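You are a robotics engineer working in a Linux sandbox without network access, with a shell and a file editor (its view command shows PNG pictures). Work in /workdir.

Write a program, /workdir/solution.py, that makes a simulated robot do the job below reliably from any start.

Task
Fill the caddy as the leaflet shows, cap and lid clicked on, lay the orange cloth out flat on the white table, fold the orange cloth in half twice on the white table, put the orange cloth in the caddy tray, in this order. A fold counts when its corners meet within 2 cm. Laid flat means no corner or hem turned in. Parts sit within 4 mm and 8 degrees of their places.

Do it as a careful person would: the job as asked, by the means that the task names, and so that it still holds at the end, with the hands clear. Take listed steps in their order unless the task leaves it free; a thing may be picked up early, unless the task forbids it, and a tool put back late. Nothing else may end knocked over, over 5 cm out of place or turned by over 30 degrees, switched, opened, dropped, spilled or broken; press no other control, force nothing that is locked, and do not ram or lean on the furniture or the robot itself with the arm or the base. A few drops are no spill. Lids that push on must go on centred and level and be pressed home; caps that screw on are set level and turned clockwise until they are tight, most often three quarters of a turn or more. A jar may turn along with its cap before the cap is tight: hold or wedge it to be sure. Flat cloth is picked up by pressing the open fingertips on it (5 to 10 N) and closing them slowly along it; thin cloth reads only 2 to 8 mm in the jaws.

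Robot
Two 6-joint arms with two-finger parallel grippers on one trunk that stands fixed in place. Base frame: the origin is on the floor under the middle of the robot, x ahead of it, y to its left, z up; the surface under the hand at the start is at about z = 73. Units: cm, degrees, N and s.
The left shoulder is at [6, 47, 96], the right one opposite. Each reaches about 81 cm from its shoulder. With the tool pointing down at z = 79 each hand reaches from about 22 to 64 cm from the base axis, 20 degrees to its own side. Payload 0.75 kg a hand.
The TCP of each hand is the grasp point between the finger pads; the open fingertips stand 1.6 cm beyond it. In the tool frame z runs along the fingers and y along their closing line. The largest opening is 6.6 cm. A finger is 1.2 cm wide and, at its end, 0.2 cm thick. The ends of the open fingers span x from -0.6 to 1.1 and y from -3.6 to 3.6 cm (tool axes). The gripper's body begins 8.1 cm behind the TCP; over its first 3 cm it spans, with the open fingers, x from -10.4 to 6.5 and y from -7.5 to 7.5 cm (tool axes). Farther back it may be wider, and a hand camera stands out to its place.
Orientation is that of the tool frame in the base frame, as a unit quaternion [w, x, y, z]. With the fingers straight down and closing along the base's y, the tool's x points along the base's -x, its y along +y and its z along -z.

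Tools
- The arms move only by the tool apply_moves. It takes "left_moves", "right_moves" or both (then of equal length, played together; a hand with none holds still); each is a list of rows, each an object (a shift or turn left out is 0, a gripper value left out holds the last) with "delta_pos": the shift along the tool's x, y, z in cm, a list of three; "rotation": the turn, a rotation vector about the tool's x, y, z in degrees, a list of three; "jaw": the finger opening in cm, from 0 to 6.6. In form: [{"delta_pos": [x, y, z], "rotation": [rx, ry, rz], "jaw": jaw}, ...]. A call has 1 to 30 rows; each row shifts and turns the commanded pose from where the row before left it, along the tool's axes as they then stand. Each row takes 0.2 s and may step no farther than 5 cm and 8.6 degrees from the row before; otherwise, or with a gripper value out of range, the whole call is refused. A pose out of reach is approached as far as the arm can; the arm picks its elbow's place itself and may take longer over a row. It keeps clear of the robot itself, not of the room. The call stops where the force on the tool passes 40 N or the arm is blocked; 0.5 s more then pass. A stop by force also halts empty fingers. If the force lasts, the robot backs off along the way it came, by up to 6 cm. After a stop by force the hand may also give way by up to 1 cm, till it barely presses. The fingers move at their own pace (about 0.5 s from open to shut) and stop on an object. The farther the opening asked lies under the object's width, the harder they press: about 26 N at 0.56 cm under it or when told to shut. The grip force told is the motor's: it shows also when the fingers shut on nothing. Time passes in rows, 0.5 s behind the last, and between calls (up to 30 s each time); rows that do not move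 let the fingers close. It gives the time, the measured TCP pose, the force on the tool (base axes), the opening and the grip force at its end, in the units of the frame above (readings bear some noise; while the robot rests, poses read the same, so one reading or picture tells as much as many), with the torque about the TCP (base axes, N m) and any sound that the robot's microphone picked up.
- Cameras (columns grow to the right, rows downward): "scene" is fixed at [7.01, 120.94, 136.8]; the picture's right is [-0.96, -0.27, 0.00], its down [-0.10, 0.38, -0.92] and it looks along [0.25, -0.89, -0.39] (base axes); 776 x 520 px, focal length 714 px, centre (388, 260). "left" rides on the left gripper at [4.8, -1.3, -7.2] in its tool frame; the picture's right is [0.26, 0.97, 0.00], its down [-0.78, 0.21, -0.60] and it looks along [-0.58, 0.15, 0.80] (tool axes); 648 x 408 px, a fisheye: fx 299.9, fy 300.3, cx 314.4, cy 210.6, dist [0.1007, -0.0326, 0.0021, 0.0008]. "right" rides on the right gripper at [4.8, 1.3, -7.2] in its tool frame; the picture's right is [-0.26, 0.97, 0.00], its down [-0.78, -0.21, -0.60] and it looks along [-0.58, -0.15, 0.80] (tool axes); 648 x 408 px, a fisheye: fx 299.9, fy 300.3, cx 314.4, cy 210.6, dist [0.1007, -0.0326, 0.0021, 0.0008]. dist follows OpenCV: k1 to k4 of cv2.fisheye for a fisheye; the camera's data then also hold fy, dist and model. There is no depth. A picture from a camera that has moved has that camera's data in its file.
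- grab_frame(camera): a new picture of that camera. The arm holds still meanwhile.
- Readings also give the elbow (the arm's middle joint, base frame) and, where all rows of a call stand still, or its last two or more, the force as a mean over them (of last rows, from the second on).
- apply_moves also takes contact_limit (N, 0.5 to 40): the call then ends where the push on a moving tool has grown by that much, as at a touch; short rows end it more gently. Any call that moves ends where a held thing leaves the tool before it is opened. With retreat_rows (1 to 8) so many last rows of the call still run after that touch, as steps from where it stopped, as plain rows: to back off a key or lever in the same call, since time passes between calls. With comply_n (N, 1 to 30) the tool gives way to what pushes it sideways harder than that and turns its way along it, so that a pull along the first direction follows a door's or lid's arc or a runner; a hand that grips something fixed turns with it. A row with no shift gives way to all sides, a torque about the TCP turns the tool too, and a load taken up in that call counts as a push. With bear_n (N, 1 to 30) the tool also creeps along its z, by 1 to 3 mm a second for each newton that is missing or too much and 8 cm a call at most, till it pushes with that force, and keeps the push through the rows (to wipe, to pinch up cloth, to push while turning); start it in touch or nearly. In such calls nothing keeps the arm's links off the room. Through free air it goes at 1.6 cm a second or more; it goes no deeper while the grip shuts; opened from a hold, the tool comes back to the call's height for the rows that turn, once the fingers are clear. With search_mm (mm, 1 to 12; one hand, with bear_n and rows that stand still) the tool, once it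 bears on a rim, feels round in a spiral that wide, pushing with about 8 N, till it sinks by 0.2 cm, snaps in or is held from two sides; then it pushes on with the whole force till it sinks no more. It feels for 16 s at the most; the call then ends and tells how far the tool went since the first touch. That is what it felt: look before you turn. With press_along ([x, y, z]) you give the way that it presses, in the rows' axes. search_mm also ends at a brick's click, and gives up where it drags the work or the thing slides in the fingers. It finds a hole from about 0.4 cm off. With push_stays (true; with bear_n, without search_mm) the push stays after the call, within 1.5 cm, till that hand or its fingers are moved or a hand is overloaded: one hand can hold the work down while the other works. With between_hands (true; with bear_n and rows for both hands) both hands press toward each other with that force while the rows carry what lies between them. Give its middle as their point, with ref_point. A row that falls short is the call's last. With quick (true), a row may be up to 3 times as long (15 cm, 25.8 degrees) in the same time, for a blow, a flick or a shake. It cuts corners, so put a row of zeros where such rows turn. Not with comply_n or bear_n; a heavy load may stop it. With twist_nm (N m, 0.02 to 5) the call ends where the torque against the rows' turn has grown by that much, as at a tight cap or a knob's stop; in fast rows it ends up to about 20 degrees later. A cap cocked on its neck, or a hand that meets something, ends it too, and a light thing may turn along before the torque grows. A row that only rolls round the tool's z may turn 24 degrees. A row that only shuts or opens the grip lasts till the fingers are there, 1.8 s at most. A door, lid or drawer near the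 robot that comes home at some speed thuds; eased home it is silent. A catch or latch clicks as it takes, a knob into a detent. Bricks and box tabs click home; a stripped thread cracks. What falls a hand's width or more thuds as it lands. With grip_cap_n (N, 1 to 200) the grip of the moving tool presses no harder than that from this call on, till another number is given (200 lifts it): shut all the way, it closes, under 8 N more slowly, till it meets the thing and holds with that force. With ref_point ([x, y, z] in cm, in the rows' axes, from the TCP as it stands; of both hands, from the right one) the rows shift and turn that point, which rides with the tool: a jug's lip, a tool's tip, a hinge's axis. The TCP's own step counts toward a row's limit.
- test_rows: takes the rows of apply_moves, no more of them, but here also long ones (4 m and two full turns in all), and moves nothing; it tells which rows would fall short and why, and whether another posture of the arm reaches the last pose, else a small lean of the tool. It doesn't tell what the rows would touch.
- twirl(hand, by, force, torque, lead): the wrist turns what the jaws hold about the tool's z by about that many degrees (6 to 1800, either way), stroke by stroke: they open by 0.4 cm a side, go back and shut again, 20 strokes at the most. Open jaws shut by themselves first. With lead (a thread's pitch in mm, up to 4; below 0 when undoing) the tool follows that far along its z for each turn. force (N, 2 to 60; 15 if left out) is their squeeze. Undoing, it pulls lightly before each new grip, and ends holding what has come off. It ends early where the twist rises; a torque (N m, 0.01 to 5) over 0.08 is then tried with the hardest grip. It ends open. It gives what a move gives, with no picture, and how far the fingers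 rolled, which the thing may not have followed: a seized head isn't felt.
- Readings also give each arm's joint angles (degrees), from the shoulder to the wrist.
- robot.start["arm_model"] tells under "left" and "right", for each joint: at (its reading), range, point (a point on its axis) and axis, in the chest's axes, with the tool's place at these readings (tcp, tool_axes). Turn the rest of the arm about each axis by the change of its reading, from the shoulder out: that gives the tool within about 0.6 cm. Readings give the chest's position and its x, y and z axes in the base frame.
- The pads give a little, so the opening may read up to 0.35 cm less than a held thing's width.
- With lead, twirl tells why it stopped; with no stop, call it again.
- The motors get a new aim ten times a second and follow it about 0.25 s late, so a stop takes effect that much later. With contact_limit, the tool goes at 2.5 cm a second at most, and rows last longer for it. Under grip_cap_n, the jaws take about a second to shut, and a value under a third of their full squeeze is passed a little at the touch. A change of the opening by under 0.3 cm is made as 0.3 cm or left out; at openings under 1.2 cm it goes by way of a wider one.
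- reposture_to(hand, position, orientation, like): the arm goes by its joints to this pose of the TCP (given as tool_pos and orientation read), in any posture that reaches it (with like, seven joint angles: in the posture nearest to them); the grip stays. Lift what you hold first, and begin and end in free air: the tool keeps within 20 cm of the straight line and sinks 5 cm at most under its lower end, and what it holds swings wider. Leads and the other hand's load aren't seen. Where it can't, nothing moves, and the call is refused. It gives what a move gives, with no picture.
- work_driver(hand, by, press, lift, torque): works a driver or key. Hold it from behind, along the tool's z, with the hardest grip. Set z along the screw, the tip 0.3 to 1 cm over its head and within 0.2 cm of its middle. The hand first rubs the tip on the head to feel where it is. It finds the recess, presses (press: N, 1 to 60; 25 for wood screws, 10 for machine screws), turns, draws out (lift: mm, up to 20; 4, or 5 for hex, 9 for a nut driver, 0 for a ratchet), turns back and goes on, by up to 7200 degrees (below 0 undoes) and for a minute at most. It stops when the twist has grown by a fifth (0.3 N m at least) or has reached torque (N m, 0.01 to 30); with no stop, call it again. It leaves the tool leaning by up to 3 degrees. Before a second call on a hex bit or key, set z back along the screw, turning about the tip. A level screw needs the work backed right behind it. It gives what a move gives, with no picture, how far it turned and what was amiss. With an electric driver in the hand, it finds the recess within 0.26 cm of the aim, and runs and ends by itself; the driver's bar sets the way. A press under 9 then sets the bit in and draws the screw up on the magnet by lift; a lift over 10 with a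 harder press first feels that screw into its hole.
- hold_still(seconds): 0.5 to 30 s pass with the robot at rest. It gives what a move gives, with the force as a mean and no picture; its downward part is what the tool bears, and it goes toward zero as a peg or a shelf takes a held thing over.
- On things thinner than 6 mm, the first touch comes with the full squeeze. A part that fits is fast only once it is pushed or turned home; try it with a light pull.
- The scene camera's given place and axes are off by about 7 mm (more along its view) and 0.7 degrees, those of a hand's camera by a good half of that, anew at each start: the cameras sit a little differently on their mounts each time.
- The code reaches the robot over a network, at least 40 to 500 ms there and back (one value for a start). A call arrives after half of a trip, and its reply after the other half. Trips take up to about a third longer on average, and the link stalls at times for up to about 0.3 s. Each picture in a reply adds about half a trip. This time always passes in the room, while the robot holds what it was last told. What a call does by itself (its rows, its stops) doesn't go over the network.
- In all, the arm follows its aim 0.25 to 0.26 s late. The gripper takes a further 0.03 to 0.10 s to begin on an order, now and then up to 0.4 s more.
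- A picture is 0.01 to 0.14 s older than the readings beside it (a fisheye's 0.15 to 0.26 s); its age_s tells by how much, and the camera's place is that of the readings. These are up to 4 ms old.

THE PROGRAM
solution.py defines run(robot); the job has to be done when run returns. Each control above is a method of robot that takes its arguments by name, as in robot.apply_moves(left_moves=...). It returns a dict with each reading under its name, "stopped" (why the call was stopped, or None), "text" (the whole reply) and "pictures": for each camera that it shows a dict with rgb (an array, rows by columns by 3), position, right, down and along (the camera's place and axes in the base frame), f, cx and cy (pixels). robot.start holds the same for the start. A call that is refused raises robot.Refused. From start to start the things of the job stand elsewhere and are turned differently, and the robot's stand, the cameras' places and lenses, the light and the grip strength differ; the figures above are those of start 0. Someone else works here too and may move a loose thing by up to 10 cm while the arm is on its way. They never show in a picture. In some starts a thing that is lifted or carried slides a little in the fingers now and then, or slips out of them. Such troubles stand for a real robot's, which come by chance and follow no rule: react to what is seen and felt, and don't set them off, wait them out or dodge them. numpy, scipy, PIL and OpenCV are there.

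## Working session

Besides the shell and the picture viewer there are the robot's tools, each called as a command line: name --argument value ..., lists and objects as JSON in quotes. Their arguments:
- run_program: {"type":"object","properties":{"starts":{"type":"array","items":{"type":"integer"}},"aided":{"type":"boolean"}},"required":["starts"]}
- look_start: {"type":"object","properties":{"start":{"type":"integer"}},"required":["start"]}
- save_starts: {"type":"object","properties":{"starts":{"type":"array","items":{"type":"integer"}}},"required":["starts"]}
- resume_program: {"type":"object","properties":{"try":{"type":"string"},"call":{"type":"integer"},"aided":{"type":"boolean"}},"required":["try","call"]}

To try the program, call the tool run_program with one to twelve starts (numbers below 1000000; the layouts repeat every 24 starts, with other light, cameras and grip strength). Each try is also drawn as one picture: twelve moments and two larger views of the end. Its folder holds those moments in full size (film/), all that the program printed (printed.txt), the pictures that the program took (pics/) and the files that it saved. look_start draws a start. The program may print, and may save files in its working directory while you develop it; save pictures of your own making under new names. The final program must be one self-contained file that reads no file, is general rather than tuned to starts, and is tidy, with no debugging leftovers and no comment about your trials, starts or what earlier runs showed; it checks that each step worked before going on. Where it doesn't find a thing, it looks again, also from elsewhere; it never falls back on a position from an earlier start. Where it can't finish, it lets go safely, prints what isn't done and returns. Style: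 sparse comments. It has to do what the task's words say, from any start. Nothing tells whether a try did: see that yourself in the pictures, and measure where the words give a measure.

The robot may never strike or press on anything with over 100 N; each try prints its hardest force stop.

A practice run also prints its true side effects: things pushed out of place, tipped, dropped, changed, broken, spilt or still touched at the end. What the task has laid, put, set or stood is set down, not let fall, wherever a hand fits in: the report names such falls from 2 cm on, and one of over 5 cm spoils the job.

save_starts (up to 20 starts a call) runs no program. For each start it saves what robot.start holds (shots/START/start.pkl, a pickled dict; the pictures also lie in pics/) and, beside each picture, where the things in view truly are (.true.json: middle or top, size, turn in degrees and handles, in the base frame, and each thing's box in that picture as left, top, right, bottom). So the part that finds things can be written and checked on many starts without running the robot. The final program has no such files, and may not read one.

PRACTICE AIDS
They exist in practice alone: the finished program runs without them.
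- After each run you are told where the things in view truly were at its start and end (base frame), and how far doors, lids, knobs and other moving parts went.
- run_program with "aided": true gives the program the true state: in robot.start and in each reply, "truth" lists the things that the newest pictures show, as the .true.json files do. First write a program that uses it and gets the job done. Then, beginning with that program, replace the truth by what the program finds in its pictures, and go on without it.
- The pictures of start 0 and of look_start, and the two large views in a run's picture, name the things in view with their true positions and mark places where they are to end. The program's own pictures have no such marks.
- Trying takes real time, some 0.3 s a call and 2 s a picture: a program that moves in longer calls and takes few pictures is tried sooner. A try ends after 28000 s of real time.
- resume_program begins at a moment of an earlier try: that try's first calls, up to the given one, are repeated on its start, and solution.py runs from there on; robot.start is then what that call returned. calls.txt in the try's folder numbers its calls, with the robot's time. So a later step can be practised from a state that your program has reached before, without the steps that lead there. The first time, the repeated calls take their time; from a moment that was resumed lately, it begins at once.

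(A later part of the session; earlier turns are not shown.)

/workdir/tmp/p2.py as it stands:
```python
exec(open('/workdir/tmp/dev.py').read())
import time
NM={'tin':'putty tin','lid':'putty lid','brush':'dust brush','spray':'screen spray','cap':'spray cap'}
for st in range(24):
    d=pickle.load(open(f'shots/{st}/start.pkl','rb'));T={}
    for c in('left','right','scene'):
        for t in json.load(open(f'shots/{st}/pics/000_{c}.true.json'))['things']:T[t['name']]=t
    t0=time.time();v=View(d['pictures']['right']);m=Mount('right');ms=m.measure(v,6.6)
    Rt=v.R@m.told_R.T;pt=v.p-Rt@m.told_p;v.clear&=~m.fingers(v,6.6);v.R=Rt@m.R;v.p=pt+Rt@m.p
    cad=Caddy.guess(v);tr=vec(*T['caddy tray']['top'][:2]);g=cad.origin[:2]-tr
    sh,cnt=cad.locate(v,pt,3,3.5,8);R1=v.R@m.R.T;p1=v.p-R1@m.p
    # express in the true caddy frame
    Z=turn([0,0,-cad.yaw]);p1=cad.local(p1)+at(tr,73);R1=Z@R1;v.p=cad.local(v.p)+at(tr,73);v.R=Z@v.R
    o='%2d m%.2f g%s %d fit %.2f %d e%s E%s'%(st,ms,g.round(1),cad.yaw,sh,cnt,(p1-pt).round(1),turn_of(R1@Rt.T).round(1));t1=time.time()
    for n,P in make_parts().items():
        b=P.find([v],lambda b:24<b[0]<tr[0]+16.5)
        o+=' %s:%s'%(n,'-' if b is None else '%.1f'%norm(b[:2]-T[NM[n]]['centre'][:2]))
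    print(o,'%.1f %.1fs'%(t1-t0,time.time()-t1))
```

```bash
cd /workdir && cat src/i_fill.py exp/common.py exp/p2.py
```

```text
# ---------------------------------------------------------------- filling the caddy

class Hold:
    """A part in a hand: its base and its axis in the tool frame."""

    def __init__(self, arm, part):
        q = arm.now
        self.arm, self.part, self.pitch = arm, part, norm(q[4:])
        self.base, self.axis = (part.base - q[:3]) @ axes(q) * [1, 0, 1], unit(UP @ axes(q) * [1, 0, 1])

    def world(self):
        q = self.arm.now
        return q[:3] + axes(q) @ self.base, axes(q) @ self.axis

    def pose(self, base, yaw, up=UP):
        """The hand's pose that stands the part on a point."""
        R = attitude(yaw, self.pitch * toward(yaw))
        R = Rotation.align_vectors([up], [R @ self.axis])[0].as_matrix() @ R
        return self.arm.as_pose(base - R @ self.base, R)

    def measure(self, view):
        q = self.arm.now
        base, axis, share = self.part.fit(view, *self.world(), [0.3, 0.1, 0.4, 1, 4, 0.1], axes(q))
        old = self.base, self.axis
        if share > 0.5:
            self.base, self.axis = (base - q[:3]) @ axes(q), axis @ axes(q)
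        note('     in hand %.2f' % share, self.base - old[0], np.degrees(self.axis - old[1]).round(1))
        return share > 0.5

    def kept(self):
        return abs(self.arm.gap - 2 * self.part.radius + 0.1) < 0.5


class Filling:
    CARRY = TABLE + 14.5

    def __init__(self, cell):
        self.cell, self.left, self.right = cell, cell.left, cell.right

    def on_table(self, base):
        return 20 < base[0] < self.cell.caddy.origin[0] + 17 and abs(base[1]) < 62

    def seek(self, part, views):
        found = part.find(views, self.on_table)
        part.base = part.base if found is None else found
        return found is not None

    def search(self, part):
        """Looks for a part from above, first where it was last seen."""
        spots = [vec(36, y) for y in (-30, -8, 14, -46)]
        if part.base is not None:
            spots.insert(0, part.base[:2])
        views, part.base = [], None
        for spot in spots:
            arm = self.left if spot[1] > -2 else self.right
            views.append(self.cell.look_from(arm, arm.viewing(at(spot, TABLE), 36, arm.azimuth(spot))))
            if self.seek(part, views):
                return
        raise Trouble('the %s was not found' % part.name)

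    def place_of(self, part, height):
        return self.cell.caddy.world([*Caddy.SOCKETS[part.socket][:2], height])

    def best_yaw(self, arm, pose_for, gap, balls, around=165):
        """The yaw at which the hand has most room to come straight down to a pose, or None."""
        best = (0.2, None)
        azimuth = arm.azimuth(pose_for(0))
        for off in range(-around, around + 1, 15):
            q = pose_for(azimuth + off)
            spare = min(arm.spare(q), arm.spare(raised(q, 4)))
            if spare > 0.8:
                room = min(clearance(raised(q, z), gap, balls) for z in (0, 2.5, 5, 8))
                best = max(best, (min(room, 2) + 0.1 * min(spare, 3) - 0.002 * abs(off), azimuth + off), key=lambda b: b[0])
        return best[1]

    def plan_grasp(self, arm, part, goal):
        """A grasp from which the part can also be stood on the goal, or None."""
        balls, gap = self.cell.obstacles(part), min(6.6, 2 * part.radius + 2.6)
        for pitch in range(8, 39, 3):
            def grasp(yaw, base=part.base):
                return tip_pose(base + part.grip * UP, yaw, pitch * toward(yaw))

            if min(arm.spare(grasp(arm.azimuth(goal), goal + z * UP)) for z in (0, 5)) > 1.8:
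                yaw = self.best_yaw(arm, grasp, gap, balls)
                if yaw is not None:
                    return grasp(yaw), gap
        return None

    def travel(self, arm, q, hang=0.0, **options):
        """Goes to a pose by way of a height that clears everything on the table."""
        high = self.CARRY + hang
        return arm.fly(raised(arm.aim, max(0, high - arm.tip[2])), raised(q, max(0, high - tip_of(q)[2])), q, **options)

    def pick(self, arm, part, goal):
        """Grips a part. Gives the hold, or None if it has to be planned anew."""
        q, gap = self.plan_grasp(arm, part, goal)
        expected, over = part.base, part.height - part.grip + 2.5
        self.cell.park(*[other for other in self.cell.arms if other is not arm])
        self.travel(arm, q + np.r_[-2 * toward(q[3]), over + 1.5, 0, 0, 0], jaw=gap)
        view = arm.look()
        if not self.seek(part, [view]):
            return self.search(part)
        note(self.cell.robot.n, '  pick', arm.side, part.name, q.round(), 'seen', part.base - expected)
        if norm(part.base - expected) > 2.5:
            return None
        q[:3] += part.base - expected
        arm.go(raised(q, over))
        arm.settle(raised(q, 0.4), 0.3, 2)
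        for _ in range(2):
            base, _, share = part.fit(arm.look(), part.base, UP, [0.5, 0.5, 0.3, 0.1, 0.1, 0.1])
            note('     close %.2f' % share, base - part.base, 'miss', base + part.grip * UP - arm.tip)
            if share < 0.45:
                return None
            q[:3] += base - part.base
            part.base = base
            if norm(arm.miss(q)) < 0.15 and abs(arm.tip[2] - tip_of(q)[2]) < 0.25:
                break
            arm.settle(q, 0.12)
        arm.jaw(0, rest=2)
        hold = Hold(arm, part)
        note('     gap', arm.gap, hold.base, hold.axis)
        if not hold.kept():
            arm.jaw(gap)
            return None
        hold.measure(arm.look())
        arm.go(raised(arm.aim, 4), step=1.2)
        part.base = None
        return hold

    def sight_caddy(self, hold, slack):
        view = hold.arm.look()
        hold.measure(view)
        hold.part.hide(view, *hold.world())
        for part in self.cell.parts:
            if part.placed:
                part.hide(view, part.base, UP, max(0, Caddy.SOCKETS[part.socket][4] - part.seat))
        seen = self.cell.caddy.seen_in(view, slack, 0.7)
        if seen:
            note(self.cell.robot.n, '    caddy %.2f' % seen.share, seen.count, seen.origin, turn_of(seen.R), 'base off',
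                 seen.local(hold.world()[0]) - [*Caddy.SOCKETS[hold.part.socket][:2], hold.part.entry],
                 np.degrees(hold.world()[1] @ seen.R)[:2].round(1))
            self.cell.caddy = seen
        return seen is not None

    def insert(self, hold):
        arm, part = hold.arm, hold.part
        gap = min(6.6, 2 * part.radius + 2)
        balls = self.cell.obstacles()
        balls = balls[np.linalg.norm(balls[:, :2] - self.place_of(part, 0)[:2], axis=1) > 3.1]
        yaw = self.best_yaw(arm, lambda yaw: hold.pose(self.place_of(part, part.seat), yaw), gap, balls, 45)
        note('  insert', part.name, 'yaw', yaw)

        def above(height):
            return hold.pose(self.place_of(part, part.entry + height), yaw, self.cell.caddy.R[:, 2])

        self.travel(arm, above(3.5), part.grip)
        if not hold.kept() or not self.sight_caddy(hold, 1.5):
            raise Trouble('lost')
        for height in (1.0, 0.5, 0.4):
            arm.settle(above(height), 0.25 if height == 1 else 0.07)
            self.sight_caddy(hold, 0.3)
            if height < 1 and norm(self.cell.caddy.local(hold.world()[0] - self.place_of(part, 0) + self.cell.caddy.origin)[:2]) < 0.1:
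                break
        push = part.name in ('lid', 'cap')

        def state(label):
            note(self.cell.robot.n, '    ', label, self.cell.caddy.local(hold.world()[0]) - [*Caddy.SOCKETS[part.socket][:2], part.seat],
                 np.degrees(hold.world()[1])[:2].round(1), arm.gap, [l for l in self.cell.heard.split('\n') if 'sound' in l or 'search' in l or 'felt' in l])
            return self.cell.caddy.local(hold.world()[0])[2] - part.seat

        arm.press(6, rest=int(6 + 3.5 * (part.entry - part.seat)))
        left = state('pressed')
        if left > 0.4 or push:
            arm.press(26 if push else 10, rest=4, search_mm=4)
            state('searched')
        self.sight_caddy(hold, 0.3)
        arm.sync()
        arm.go(raised(arm.aim, 0.3), jaw=gap, rest=2)
        arm.look()
        arm.go(raised(arm.aim, part.height - part.grip + 3.5), step=2)
        part.base, part.placed = self.place_of(part, part.seat), True
        arm.look()

    def relay(self, part):
        """The left hand brings a part within the right hand's reach."""
        balls = self.cell.obstacles(part)
        spots = [vec(x, y, TABLE) for x in range(30, 42, 2) for y in range(-10, 2, 2)]
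        spot = max(spots, key=lambda p: min(7, (np.linalg.norm(balls[:, :2] - p[:2], axis=1) - balls[:, 3]).min())
                   - 0.05 * norm(p - vec(32, -5, TABLE)))
        hold = self.pick(self.left, part, spot)
        if hold:
            gap = min(6.6, 2 * part.radius + 2.6)
            yaw = self.best_yaw(self.left, lambda yaw: hold.pose(spot, yaw), gap, balls)
            self.travel(self.left, hold.pose(spot + 2 * UP, yaw), part.grip)
            self.left.settle(hold.pose(spot + 0.7 * UP, yaw), 1, 1)
            self.left.press(5, rest=6)
            part.base = at(hold.world()[0], TABLE)
            note('  relayed', hold.world())
            self.left.go(raised(self.left.aim, 0.4), jaw=gap, rest=2)
            self.left.go(raised(self.left.aim, part.height - part.grip + 3.5), step=2)

    def fill(self):
        for part in self.cell.parts:
            self.seek(part, self.cell.views)
        for part in self.cell.parts:
            if part.base is None:
                self.search(part)
        for part in self.cell.parts:
            for _ in range(5):
                goal = self.place_of(part, part.seat)
                if not self.plan_grasp(self.right, part, goal):
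                    self.relay(part)
                    continue
                hold = self.pick(self.right, part, goal)
                if hold:
                    self.insert(hold)
                    break

import pickle, time, os


class Logged:
    def __init__(self, robot):
        self._r = robot; self.start = robot.start; self.Refused = robot.Refused
        self._f = open('log.pkl', 'wb'); self.n = 0; self.t0 = time.time(); self.last = robot.start; self.truth = {}
        self._dump('start', {}, robot.start)
    def _dump(self, name, kw, r):
        r = dict(r)
        for t in r.get('truth') or []: self.truth[t['name']] = t
        if r.get('pictures'):
            r['pictures'] = {c: dict(p, rgb=None) for c, p in r['pictures'].items()}
        pickle.dump((self.n, name, kw, r, time.time() - self.t0), self._f); self._f.flush()
    def __getattr__(self, name):
        fn = getattr(self._r, name)
        def call(**kw):
            r = fn(**kw); self.n += 1; self.last = r
            self._dump(name, kw, r)
            if r.get('stopped') or 'out of reach' in r['text']: note(self.n, 'STOP', (r.get('stopped') or '')[:90] or [l for l in r['text'].split(chr(10)) if 'out of reach' in l][0][:20])
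            return r
        return call

np.set_printoptions(precision=2, suppress=True, linewidth=170)
START = int(os.getcwd().split('start')[-1]) if 'start' in os.getcwd() else -1



_notes = open('notes.txt', 'w')
def note(*a):
    print(*[round(float(x), 2) if isinstance(x, (float, np.floating)) else x for x in a], file=_notes, flush=True)


def calibrate(c):
    """aided: caddy from the truth"""
    robot = c.robot
    t = robot.truth['caddy tray']; c.caddy = Caddy(t['top'][:2], t['yaw'] + 90)
    c.sight(c.right, c.first[c.right], 1.5, 3.5, 8)
    c.park(c.left)
    for arm in (c.right, c.left):
        o = c.caddy.world([3, 0, 0])
        arm.go(c.facing(arm, vec(28, o[1] if arm is c.right else max(o[1] + 22, -8), 102), o), rest=1)
        v = arm.look()
        t = robot.truth['caddy tray']; c.caddy = Caddy(t['top'][:2], t['yaw'] + 90)
        ok = c.sight(arm, v, 0.6, 3.5, 8); arm.shift = np.zeros(3); v = arm.placed(v)
        c.sight(arm, v, 0.1, 2.0, 4)
        note(arm.side[0].upper(), ok, turn_of(arm.twist), arm.shift)
        c.park(arm)


def clear_parts(c):
    o = c.caddy.origin; last = None
    for n in ['screen spray', 'putty tin', 'spray cap', 'putty lid']:
        t = c.robot.truth.get(n)
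        if t is None or t['centre'][1] < o[1] + 7: continue
        p = vec(*t['centre']); z = 77 if n == 'screen spray' else 72.9
        arm = c.right if p[1] < 0 else c.left
        if last not in (None, arm): c.park(last)
        last = arm
        q = arm.tip_at(at(p, z)); arm.go(raised(q, 14), raised(q, 3), q, jaw=6.6, step=4.8); arm.jaw(0, rest=1)
        g = arm.tip_at(vec(o[0] - 24, p[1], z + 14), None)
        arm.go(raised(q, 12), g, step=4.8); arm.jaw(6.6)


def cloth(robot):
    t = robot.truth['orange cloth']
    return np.array(t['own_corners']), t


def aided_room(c):
    T = c.robot.truth; tb = T['white table']['top']; o = c.caddy.origin
    front = tb[0] - 32
    balls = [(16.5 - 2, y, 81, 2) for y in np.arange(-50, 50, 2.)]
    for e in (-9.2, 9.2):
        for u in np.arange(-9.2, 9.3, 1.0): balls += [(*c.caddy.world([u, e, 1.7]), 0.5), (*c.caddy.world([e, u, 1.7]), 0.5)]
    for (x, y, ri, ro, top), h in zip(Caddy.SOCKETS.values(), (4.6, 11.6, 11)):
        balls += [(*c.caddy.world([x, y, z]), ro) for z in np.arange(1, h - ro + 0.5, 1.0)]
    balls += [(front + 38 + 0.49 * h + 1, y, 73 + h, 1) for y in np.arange(o[1] - 10, o[1] + 44, 2) for h in np.arange(0, 27, 2)]
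    balls += [(front + 25.4, o[1] + 74, 73, 11)]
    balls = np.array(balls)
    c.obstacles = lambda: balls
    c.free_table = lambda: (front, front + 37.5, o[1] + 9.5, o[1] + 62)

def run(robot):
    robot = Logged(robot)
    try:
        c = Cell(robot)
        Arm.note_settle = lambda self, miss: note('        settle', miss, 'lag', (self.aim - self.now).round(1))
        c.calibrate()
        t = robot.truth['caddy tray']; sh, x = c.fit_note
        note('caddy err', c.caddy.origin[:2] - t['top'][:2], c.caddy.yaw - t['yaw'] - 90, sh, x[3:15].round(1), np.abs(x[15:]).max())
        Filling(c).fill()
        c.park(c.right)
    except Exception:
        import traceback; note(traceback.format_exc())
```

```bash
cd /workdir && cat src/f_sheet.py src/g_cloth.py
```

```text
# ---------------------------------------------------------------- the cloth as seen from above

SIDE = 27.0


def across(v):
    return vec(-v[1], v[0])


def angle_between(a, b):
    return abs(wrap(heading(a) - heading(b)))


def line_through(points):
    middle = points.mean(0)
    along = np.linalg.svd(points - middle, full_matrices=False)[2][0]
    return middle, along * np.sign(along @ (points[-1] - points[0]))


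class Corner:
    """A convex corner of an outline. Its sides lead ahead and back along the outline and stay straight for runs."""

    def __init__(self, outline, index):
        self.index, self.sides, self.runs, middles = index, [], [], []
        for way in (1, -1):
            points = outline[(index + way * np.arange(len(outline) // 2)) % len(outline)]
            end = 14
            for _ in range(4):
                middle, along = line_through(points[3:min(max(end - 3, 14), 40)])
                end = 3 + int(np.argmax(np.r_[np.abs((points[3:] - middle) @ across(along)) > 0.7, True]))
            middles.append(middle)
            self.sides.append(along)
            self.runs.append(norm(points[end - 1] - points[0]))
        self.angle = angle_between(*self.sides)
        self.p = outline[index]
        meet = middles[0] + self.sides[0] * np.linalg.lstsq(np.column_stack(self.sides), middles[1] - middles[0], None)[0][0]
        self.blunt = norm(meet - self.p)
        if self.blunt < 1.2:
            self.p = meet
        self.trueness = math.exp(-((self.angle - 88) / 18) ** 2 - (self.blunt / 1.2) ** 2) * min(1, min(self.runs) / 6)


class Sheet:
    """The cloth's outline. Each later group of views overrides the earlier ones where it sees."""
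    CELL, STEP, LOW = 0.2, 0.25, vec(18, -62)

    def __init__(self, *groups, level=TABLE + 0.15):
        grid = self.LOW + self.CELL * np.moveaxis(np.indices((290, 580)), 0, -1)
        points = np.dstack([grid, np.full(grid.shape[:2], level)])
        shown = np.full(grid.shape[:2], np.nan, np.float32)
        for views in groups:
            least = np.fmin.reduce([self.cloth_in(view, points) for view in views])
            shown = np.where(np.isnan(least), shown, least)
        self.unseen = np.isnan(shown)
        labels, n = ndimage.label(cv2.morphologyEx((shown > 0.42).view(np.uint8), cv2.MORPH_OPEN, np.ones((3, 3), np.uint8)))
        sizes = np.bincount(labels.ravel(), minlength=2)[1:]
        self.found = sizes.max() * self.CELL ** 2 > 12
        self.corners, self.whole = [], False
        if not self.found:
            return
        self.mask = ndimage.binary_fill_holes(labels == 1 + sizes.argmax())
        self.mask |= (shown > 0.42) & ndimage.binary_dilation(self.mask, iterations=3)
        self.whole = not (ndimage.binary_dilation(self.mask, iterations=2) & ~self.mask & self.unseen).any()
        self.area = self.mask.sum() * self.CELL ** 2
        self.middle = grid[self.mask].mean(0)
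        self.inside = np.float32(self.CELL * np.where(self.mask, ndimage.distance_transform_edt(self.mask) - 0.5,
                                                      0.5 - ndimage.distance_transform_edt(~self.mask)))
        contours = cv2.findContours(self.mask.view(np.uint8), cv2.RETR_EXTERNAL, cv2.CHAIN_APPROX_NONE)[0]
        ring = self.LOW + self.CELL * ndimage.gaussian_filter1d(max(contours, key=len)[:, 0, ::-1] * 1.0, 1, 0, mode='wrap')
        if cv2.contourArea(np.float32(ring), True) < 0:
            ring = ring[::-1]
        ring = np.vstack([ring, ring[:1]])
        along = np.r_[0, np.cumsum(np.linalg.norm(np.diff(ring, axis=0), axis=1))]
        self.outline = np.column_stack([np.interp(np.arange(0, along[-1], self.STEP), along, c) for c in ring.T])
        ahead, back = np.roll(self.outline, -9, 0) - self.outline, self.outline - np.roll(self.outline, 9, 0)
        bend = wrap(np.degrees(np.arctan2(ahead[:, 1], ahead[:, 0]) - np.arctan2(back[:, 1], back[:, 0])))
        peaks = (bend > 28) & (bend == ndimage.maximum_filter1d(bend, 15, mode='wrap'))
        self.corners = [Corner(self.outline, k) for k in np.flatnonzero(peaks)]

    @staticmethod
    def cloth_in(view, points):
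        """How orange each point looks; not a number where something dark or the picture's edge hides it."""
        hue, saturation, value = np.moveaxis(view.hsv, -1, 0)
        orange = saturation * np.clip(2 - np.abs(wrap(hue - COLOURS['orange'][0])) / 9, 0, 1)
        dark = cv2.dilate(((value < 0.42) & (saturation < 0.3)).view(np.uint8), np.ones((5, 5), np.uint8)) > 0
        px = view.pixels(points)
        hidden = (sample(dark.view(np.uint8), px, cv2.INTER_NEAREST) > 0) | ~view.sees(px)
        return np.where(hidden, np.nan, sample(np.float32(orange), px))

    def depth(self, points):
        """How far points lie inside the outline."""
        return sample(self.inside, ((np.asarray(points) - self.LOW) / self.CELL)[..., ::-1])

    def between(self, a, b):
        """The outline from one corner ahead to another."""
        return np.roll(self.outline, -a.index, 0)[:(b.index - a.index) % len(self.outline) + 1]

    def corner_near(self, p, within):
        near = [c for c in self.corners if norm(c.p - p) < within]
        return min(near, key=lambda c: norm(c.p - p) + abs(c.angle - 88) / 30, default=None)

    def quad(self):
        """The four corners that span most of the cloth, anticlockwise, and how far the outline strays from them."""
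        if len(self.corners) < 4:
            return None, 99.0
        best = max(itertools.combinations(self.corners, 4), key=lambda cs: cv2.contourArea(np.float32([c.p for c in cs])))
        stray = max(np.abs((self.between(a, b) - a.p) @ across(unit(b.p - a.p))).max()
                    for a, b in zip(best, best[1:] + best[:1]))
        return np.array([c.p for c in best]), stray


# ---------------------------------------------------------------- laying out and folding

class Pinch:
    def __init__(self, arm, q, opening, cost):
        self.arm, self.q, self.opening, self.cost = arm, q, opening, cost
        self.spot = tip_of(q)[:2]
        self.corner = None


class ClothWork:
    OPENING, FORCE, PACE = 4.0, 7, 0.45

    def __init__(self, cell):
        self.cell, self.left, self.right = cell, cell.left, cell.right
        self.front, self.back, right_end, left_end = cell.free_table()
        self.y = float(np.clip(0, right_end + 20, max(right_end + 20, left_end - 24)))
        self.far = min(self.back - 3, 6 + math.sqrt(68 ** 2 - (35 + abs(self.y)) ** 2))
        self.views, self.held_at, self.middle = [], None, vec(self.front + 26, self.y - 5)

    def survey(self):
        for _ in range(2):
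            target = at(np.clip(self.middle, (38, self.y - 4), (50, self.y + 4)), TABLE)
            self.cell.go({arm: [raised(arm.aim, max(0, 80 - arm.aim[2])),
                                arm.viewing(target, 48, -85 * arm.sign, (0, -7 * arm.sign))]
                          for arm in self.cell.arms}, step=4.8, jaw=6.6, rest=1)
            self.views = [[self.right.look()]]
            sheet = Sheet(*self.views)
            if not sheet.whole:
                self.views.insert(0, [self.left.look()])
                sheet = Sheet(*self.views)
            if sheet.found:
                self.middle = sheet.middle
                if sheet.whole:
                    break
        if not sheet.found:
            raise Trouble('the cloth was not found')
        return sheet

    def plan_pinch(self, arm, sheet, spot, closing, opening, spin=0.0, turns=range(-90, 90, 15), others=(), margin=0.7):
        """The best pinch near a spot with both fingertips on the cloth, or None.

        closing: the heading that the fingers should close along; spin: how far the hand will be turned after.
        """
        balls = np.vstack([self.cell.obstacles(), *[hand_balls(q) for q in others]])
        middles = spot + np.moveaxis(np.mgrid[-7:7.1:0.2, -7:7.1:0.2], 0, -1).reshape(-1, 2)
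        best = None
        for off in turns:
            line = toward(closing + off)
            ends = [s * (opening / 2 + 0.1) * line + t * across(line) for s in (-1, 1) for t in (-0.5, 0.5)]
            inside = np.min([sheet.depth(middles + end) for end in ends], axis=0)
            costs = np.linalg.norm(middles - spot, axis=1) + 5 * np.maximum(margin - inside, 0) + 0.02 * abs(off)
            p = at(middles[costs.argmin()], TABLE)
            for yaw in (arm.yaw_at(p, closing + off + s) for s in (-90, 90)):
                for lean in sorted(range(-36, 37, 3), key=abs):
                    cost = costs.min() + 0.02 * abs(lean) + 0.006 * abs(yaw + spin)
                    if best and cost > best.cost or abs(yaw + spin - arm.azimuth(vec(42, self.y))) > 150:
                        break
                    q = tip_pose(p, yaw, lean * toward(yaw))
                    if arm.spare(q) > 0.8 and min(clearance(raised(q, z), opening, balls) for z in (0, 4)) > 0.8:
                        best = Pinch(arm, q, opening, cost)
                        break
        return best

    def hover(self, pinches):
        ways = {}
        for pinch in pinches:
            over = pinch.arm.eased(raised(pinch.q, 10))
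            ways[pinch.arm] = [raised(over, np.clip(pinch.arm.aim[2] - over[2], 0, 7)), over]
        self.cell.go(ways, step=4.8, jaw=6.6, rest=1)

    def settings(self, plan, attempt):
        return plan.opening + 0.5 * attempt, self.FORCE + 1.5 * attempt, self.PACE

    def pinch(self, plan, spot, margin=0.7):
        """Looks closely from above the planned pinch, then presses and closes. Gives the pinch that holds, or None."""
        arm = plan.arm
        for attempt in range(3):
            sheet = Sheet(*self.views, [arm.look()])
            opening, force, pace = self.settings(plan, attempt)
            corner = sheet.corner_near(spot, 3.0)
            spot = corner.p if corner else spot
            pinch = sheet.found and self.plan_pinch(arm, sheet, spot, plan.q[3] + 90, opening, -plan.q[3], (0, -15, 15),
                                                    margin=margin + 0.2 * attempt)
            if not pinch:
                return None
            q = pinch.q - np.r_[0.2 * toward(arm.azimuth(pinch.q)), 0, 0, 0, 0]
            arm.go(raised(q, 5), raised(q, 0.6), jaw=opening)
            arm.press(force, rest=4, jaws=np.r_[np.linspace(opening, 0, int(opening / pace) + 1)[1:], 0, 0])
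            self.note_pinch(pinch, sheet, attempt)
            if 0.08 < arm.gap < 1.4:
                pinch.spot, pinch.corner = arm.tip[:2], spot
                return pinch
            arm.go(raised(pinch.q, 3), jaw=2.0)
            self.hover([pinch])
        return None

    def note_pinch(self, *a):
        pass

    def release(self, pinches):
        self.cell.play({p.arm: [{'jaw': float(j), 'delta_pos': [0, 0, -0.002]} for j in np.linspace(0.8, p.opening + 0.5, 3)]
                        + p.arm.rows([raised(p.arm.aim, z) for z in (0, 1.5, 3.5, 7)]) for p in pinches})

    def plan_pair(self, sheet, a, b):
        """Pinches at two spots, the left hand's first, and the turn that sets them side by side."""
        a, b = (a, b) if a[1] > b[1] else (b, a)
        spin = wrap(90 - heading(a - b))
        first = self.plan_pinch(self.left, sheet, a, heading(a - b), self.OPENING, spin)
        second = first and self.plan_pinch(self.right, sheet, b, heading(a - b), self.OPENING, spin, others=[first.q])
        if second and norm(first.spot - second.spot) > 8 and max(first.cost, second.cost) < 8:
            return (first, second), (a, b), spin
        return None

    def choices(self, sheet, again):
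        """Pairs of spots to lift the cloth by, the likeliest first. again: the edge held last is to be preferred."""
        pairs = []
        for a, b in itertools.permutations(sheet.corners, 2):
            length, line = norm(b.p - a.p), unit(b.p - a.p)
            edge = sheet.between(a, b)
            stray = np.abs((edge - a.p) @ across(line)).max()
            if self.held_at is not None and 13 < length < SIDE + 2.5 and stray < 2.5 and len(edge) * sheet.STEP < 1.3 * length:
                was_held = max(abs(a.p[0] - self.held_at), abs(b.p[0] - self.held_at)) < 7
                if sheet.area < 0.7 * SIDE ** 2:
                    score = length / SIDE + 0.3 * (a.trueness + b.trueness) - 0.12 * stray - was_held + 0.2 * abs(line[1])
                else:
                    score = (0.25 * min(length - 25.5, 0) + 0.3 * (a.trueness + b.trueness) - 0.1 * stray
                             + 0.2 * abs(line[1]) + 0.3 * was_held * (1 if again else -1) + 2)
                pairs.append((1 + score, a.p, b.p))
            elif length > 12 and a.index < b.index:
                spots = [c.p + np.clip(max(c.runs) - 3, 0, 4) * c.sides[int(np.argmax(c.runs))] for c in (a, b)]
                sharp = sum(np.clip((130 - c.angle) / 40, 0, 1) - 0.3 * min(c.blunt, 2) for c in (a, b))
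                pairs.append((length / 40 + 0.2 * sharp + 0.2 * abs(line[1]), *spots))
        return [pair[1:] for pair in sorted(pairs, key=lambda pair: -pair[0])]

    def side_by_side(self, yaws, x, span, z):
        """Poses of both hands, leaned apart as far as they need to be."""
        for lean in range(0, 40, 4):
            poses = {arm: arm.tip_at(vec(x, self.y + arm.sign * span / 2, TABLE + z), yaw, (0, -arm.sign * lean))
                     for arm, yaw in yaws.items()}
            if clearance(poses[self.left], 0.2, hand_balls(poses[self.right])) > 2.5:
                break
        return poses

    def carry(self, yaws, span, way, **options):
        poses = [self.side_by_side(yaws, x, span, z) for x, z in way]
        return self.cell.go({arm: [p[arm] for p in poses] for arm in yaws}, **options)

    def holding(self):
        return min(self.left.gap, self.right.gap) > 0.08

    WIPE = False

    def spread(self, sheet, plans, spots, spin):
        """Lifts the cloth by two spots, draws it taut and trails it onto the table."""
        self.hover(plans)
        pinches = []
        for plan, spot in zip(plans, spots):
            pinches.append(self.pinch(plan, spot))
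            if not pinches[-1]:
                return self.release([p for p in pinches if p] or plans)
        a, b = (p.spot for p in pinches)
        yaws = {p.arm: p.q[3] + spin for p in pinches}
        span = norm(a - b) - 1.5
        near = self.front + 3
        # A nearly flat cloth is turned over, so that what was tucked under it trails behind and falls open.
        outward = ((sheet.middle - (a + b) / 2) @ across(unit(a - b)) > 2.5) != (sheet.area > 0.7 * SIDE ** 2)
        wipe = self.WIPE and sheet.area > 0.45 * SIDE ** 2
        outward |= wipe
        start, end = (self.front - 1, min(self.far - 1.5, self.front + 31)) if outward else (self.far, near)
        aloft = max(start, self.front + 6)
        high = self.side_by_side(yaws, aloft, span, 30)
        self.cell.go({arm: [raised(arm.aim, 8), (raised(arm.aim, 30) + q) / 2, q] for arm, q in high.items()})
        while span < 37 and self.holding():
            wanted = span + 2.5
            self.carry(yaws, wanted, [(aloft, 30)])
            span = min(wanted, norm(self.left.tip - self.right.tip) + 0.5)
            self.note_stretch(wanted, span)
            if wanted - span > 0.7:
                span -= 1.2
                break
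        self.note_hang()
        hang = np.interp(span, (25, 33), (25.5, 19))
        arch = ((0, 1.1), (0.04, 0.92), (0.23, 0.88), (0.44, 0.76), (0.64, 0.59), (0.8, 0.39), (0.92, 0.2), (0.98, 0.06), (1, 0.015))
        way = [(start + share * (end - start), hang * z) for share, z in arch]
        if wipe and self.holding():
            self.carry(yaws, span, [(self.front - 3.5, 30), (self.front - 3.5, 30), (self.front - 3.5, 17)], step=2.5)
            self.note_hang()
            way = [(self.front + 15, 16)] + way[4:]
        if self.holding() and self.carry(yaws, span, way, step=3) is None:
            self.held_at = end
            self.middle = vec(end - np.sign(end - start) * hang / 2, self.y)
        else:
            self.carry(yaws, span, [(self.front + 17, 2)])
            self.held_at, self.middle = None, vec(self.front + 17, self.y)
        self.release(pinches)

    def note_stretch(self, *a):
        pass

    def note_hang(self, *a):
        pass

    def shake_out(self, sheet):
        """Lifts the cloth by one corner and trails it across the middle of the table."""
        plans = [(self.plan_pinch(arm, sheet, c.p, heading(sum(c.sides)) + 90, self.OPENING), c)
                 for c in sheet.corners for arm in self.cell.arms]
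        plans = [(plan, c) for plan, c in plans if plan]
        if not plans:
            raise Trouble('the cloth is out of reach')
        plan, corner = min(plans, key=lambda pc: pc[0].cost + pc[1].angle / 30)
        arm = plan.arm
        self.hover([plan])
        pinch = self.pinch(plan, corner.p)
        if pinch:
            way = [arm.tip_at(vec(self.front + x, self.y + arm.sign * y, TABLE + z)) for x, y, z in
                   ((19, -8, 38), (19, -6, 31), (17, 8, 17), (15, 16, 4), (14.5, 17, 0.4))]
            self.cell.park(*[other for other in self.cell.arms if other is not arm])
            arm.go(raised(arm.aim, 8), raised(arm.aim, 22), *way)
            self.release([pinch])
            self.middle = vec(self.front + 17, self.y)
        self.held_at = None

    def is_flat(self, sheet):
        corners, stray = sheet.quad()
        if stray > 2.0 or sheet.area < 0.9 * SIDE ** 2:
            return False
        sides = np.linalg.norm(corners - np.roll(corners, 1, 0), axis=1)
        return sides.min() > SIDE - 2.5 and np.linalg.norm(corners[:2] - corners[2:], axis=1).min() > 1.414 * SIDE - 3

    def lay_flat(self):
        areas, again = [], True
        for _ in range(14):
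            sheet = self.survey()
            if self.is_flat(sheet):
                return sheet
            areas.append(sheet.area)
            plan = next(filter(None, (self.plan_pair(sheet, a, b) for a, b in self.choices(sheet, again)[:8])), None)
            stuck = len(areas) > 2 and max(areas[-2:]) < min(areas[-3] + 40, 0.6 * SIDE ** 2)
            if plan and not stuck:
                self.spread(sheet, *plan)
                again = not again or sheet.area < 0.7 * SIDE ** 2
            else:
                self.shake_out(sheet)
                areas = []
        raise Trouble('the cloth would not lie flat')
```

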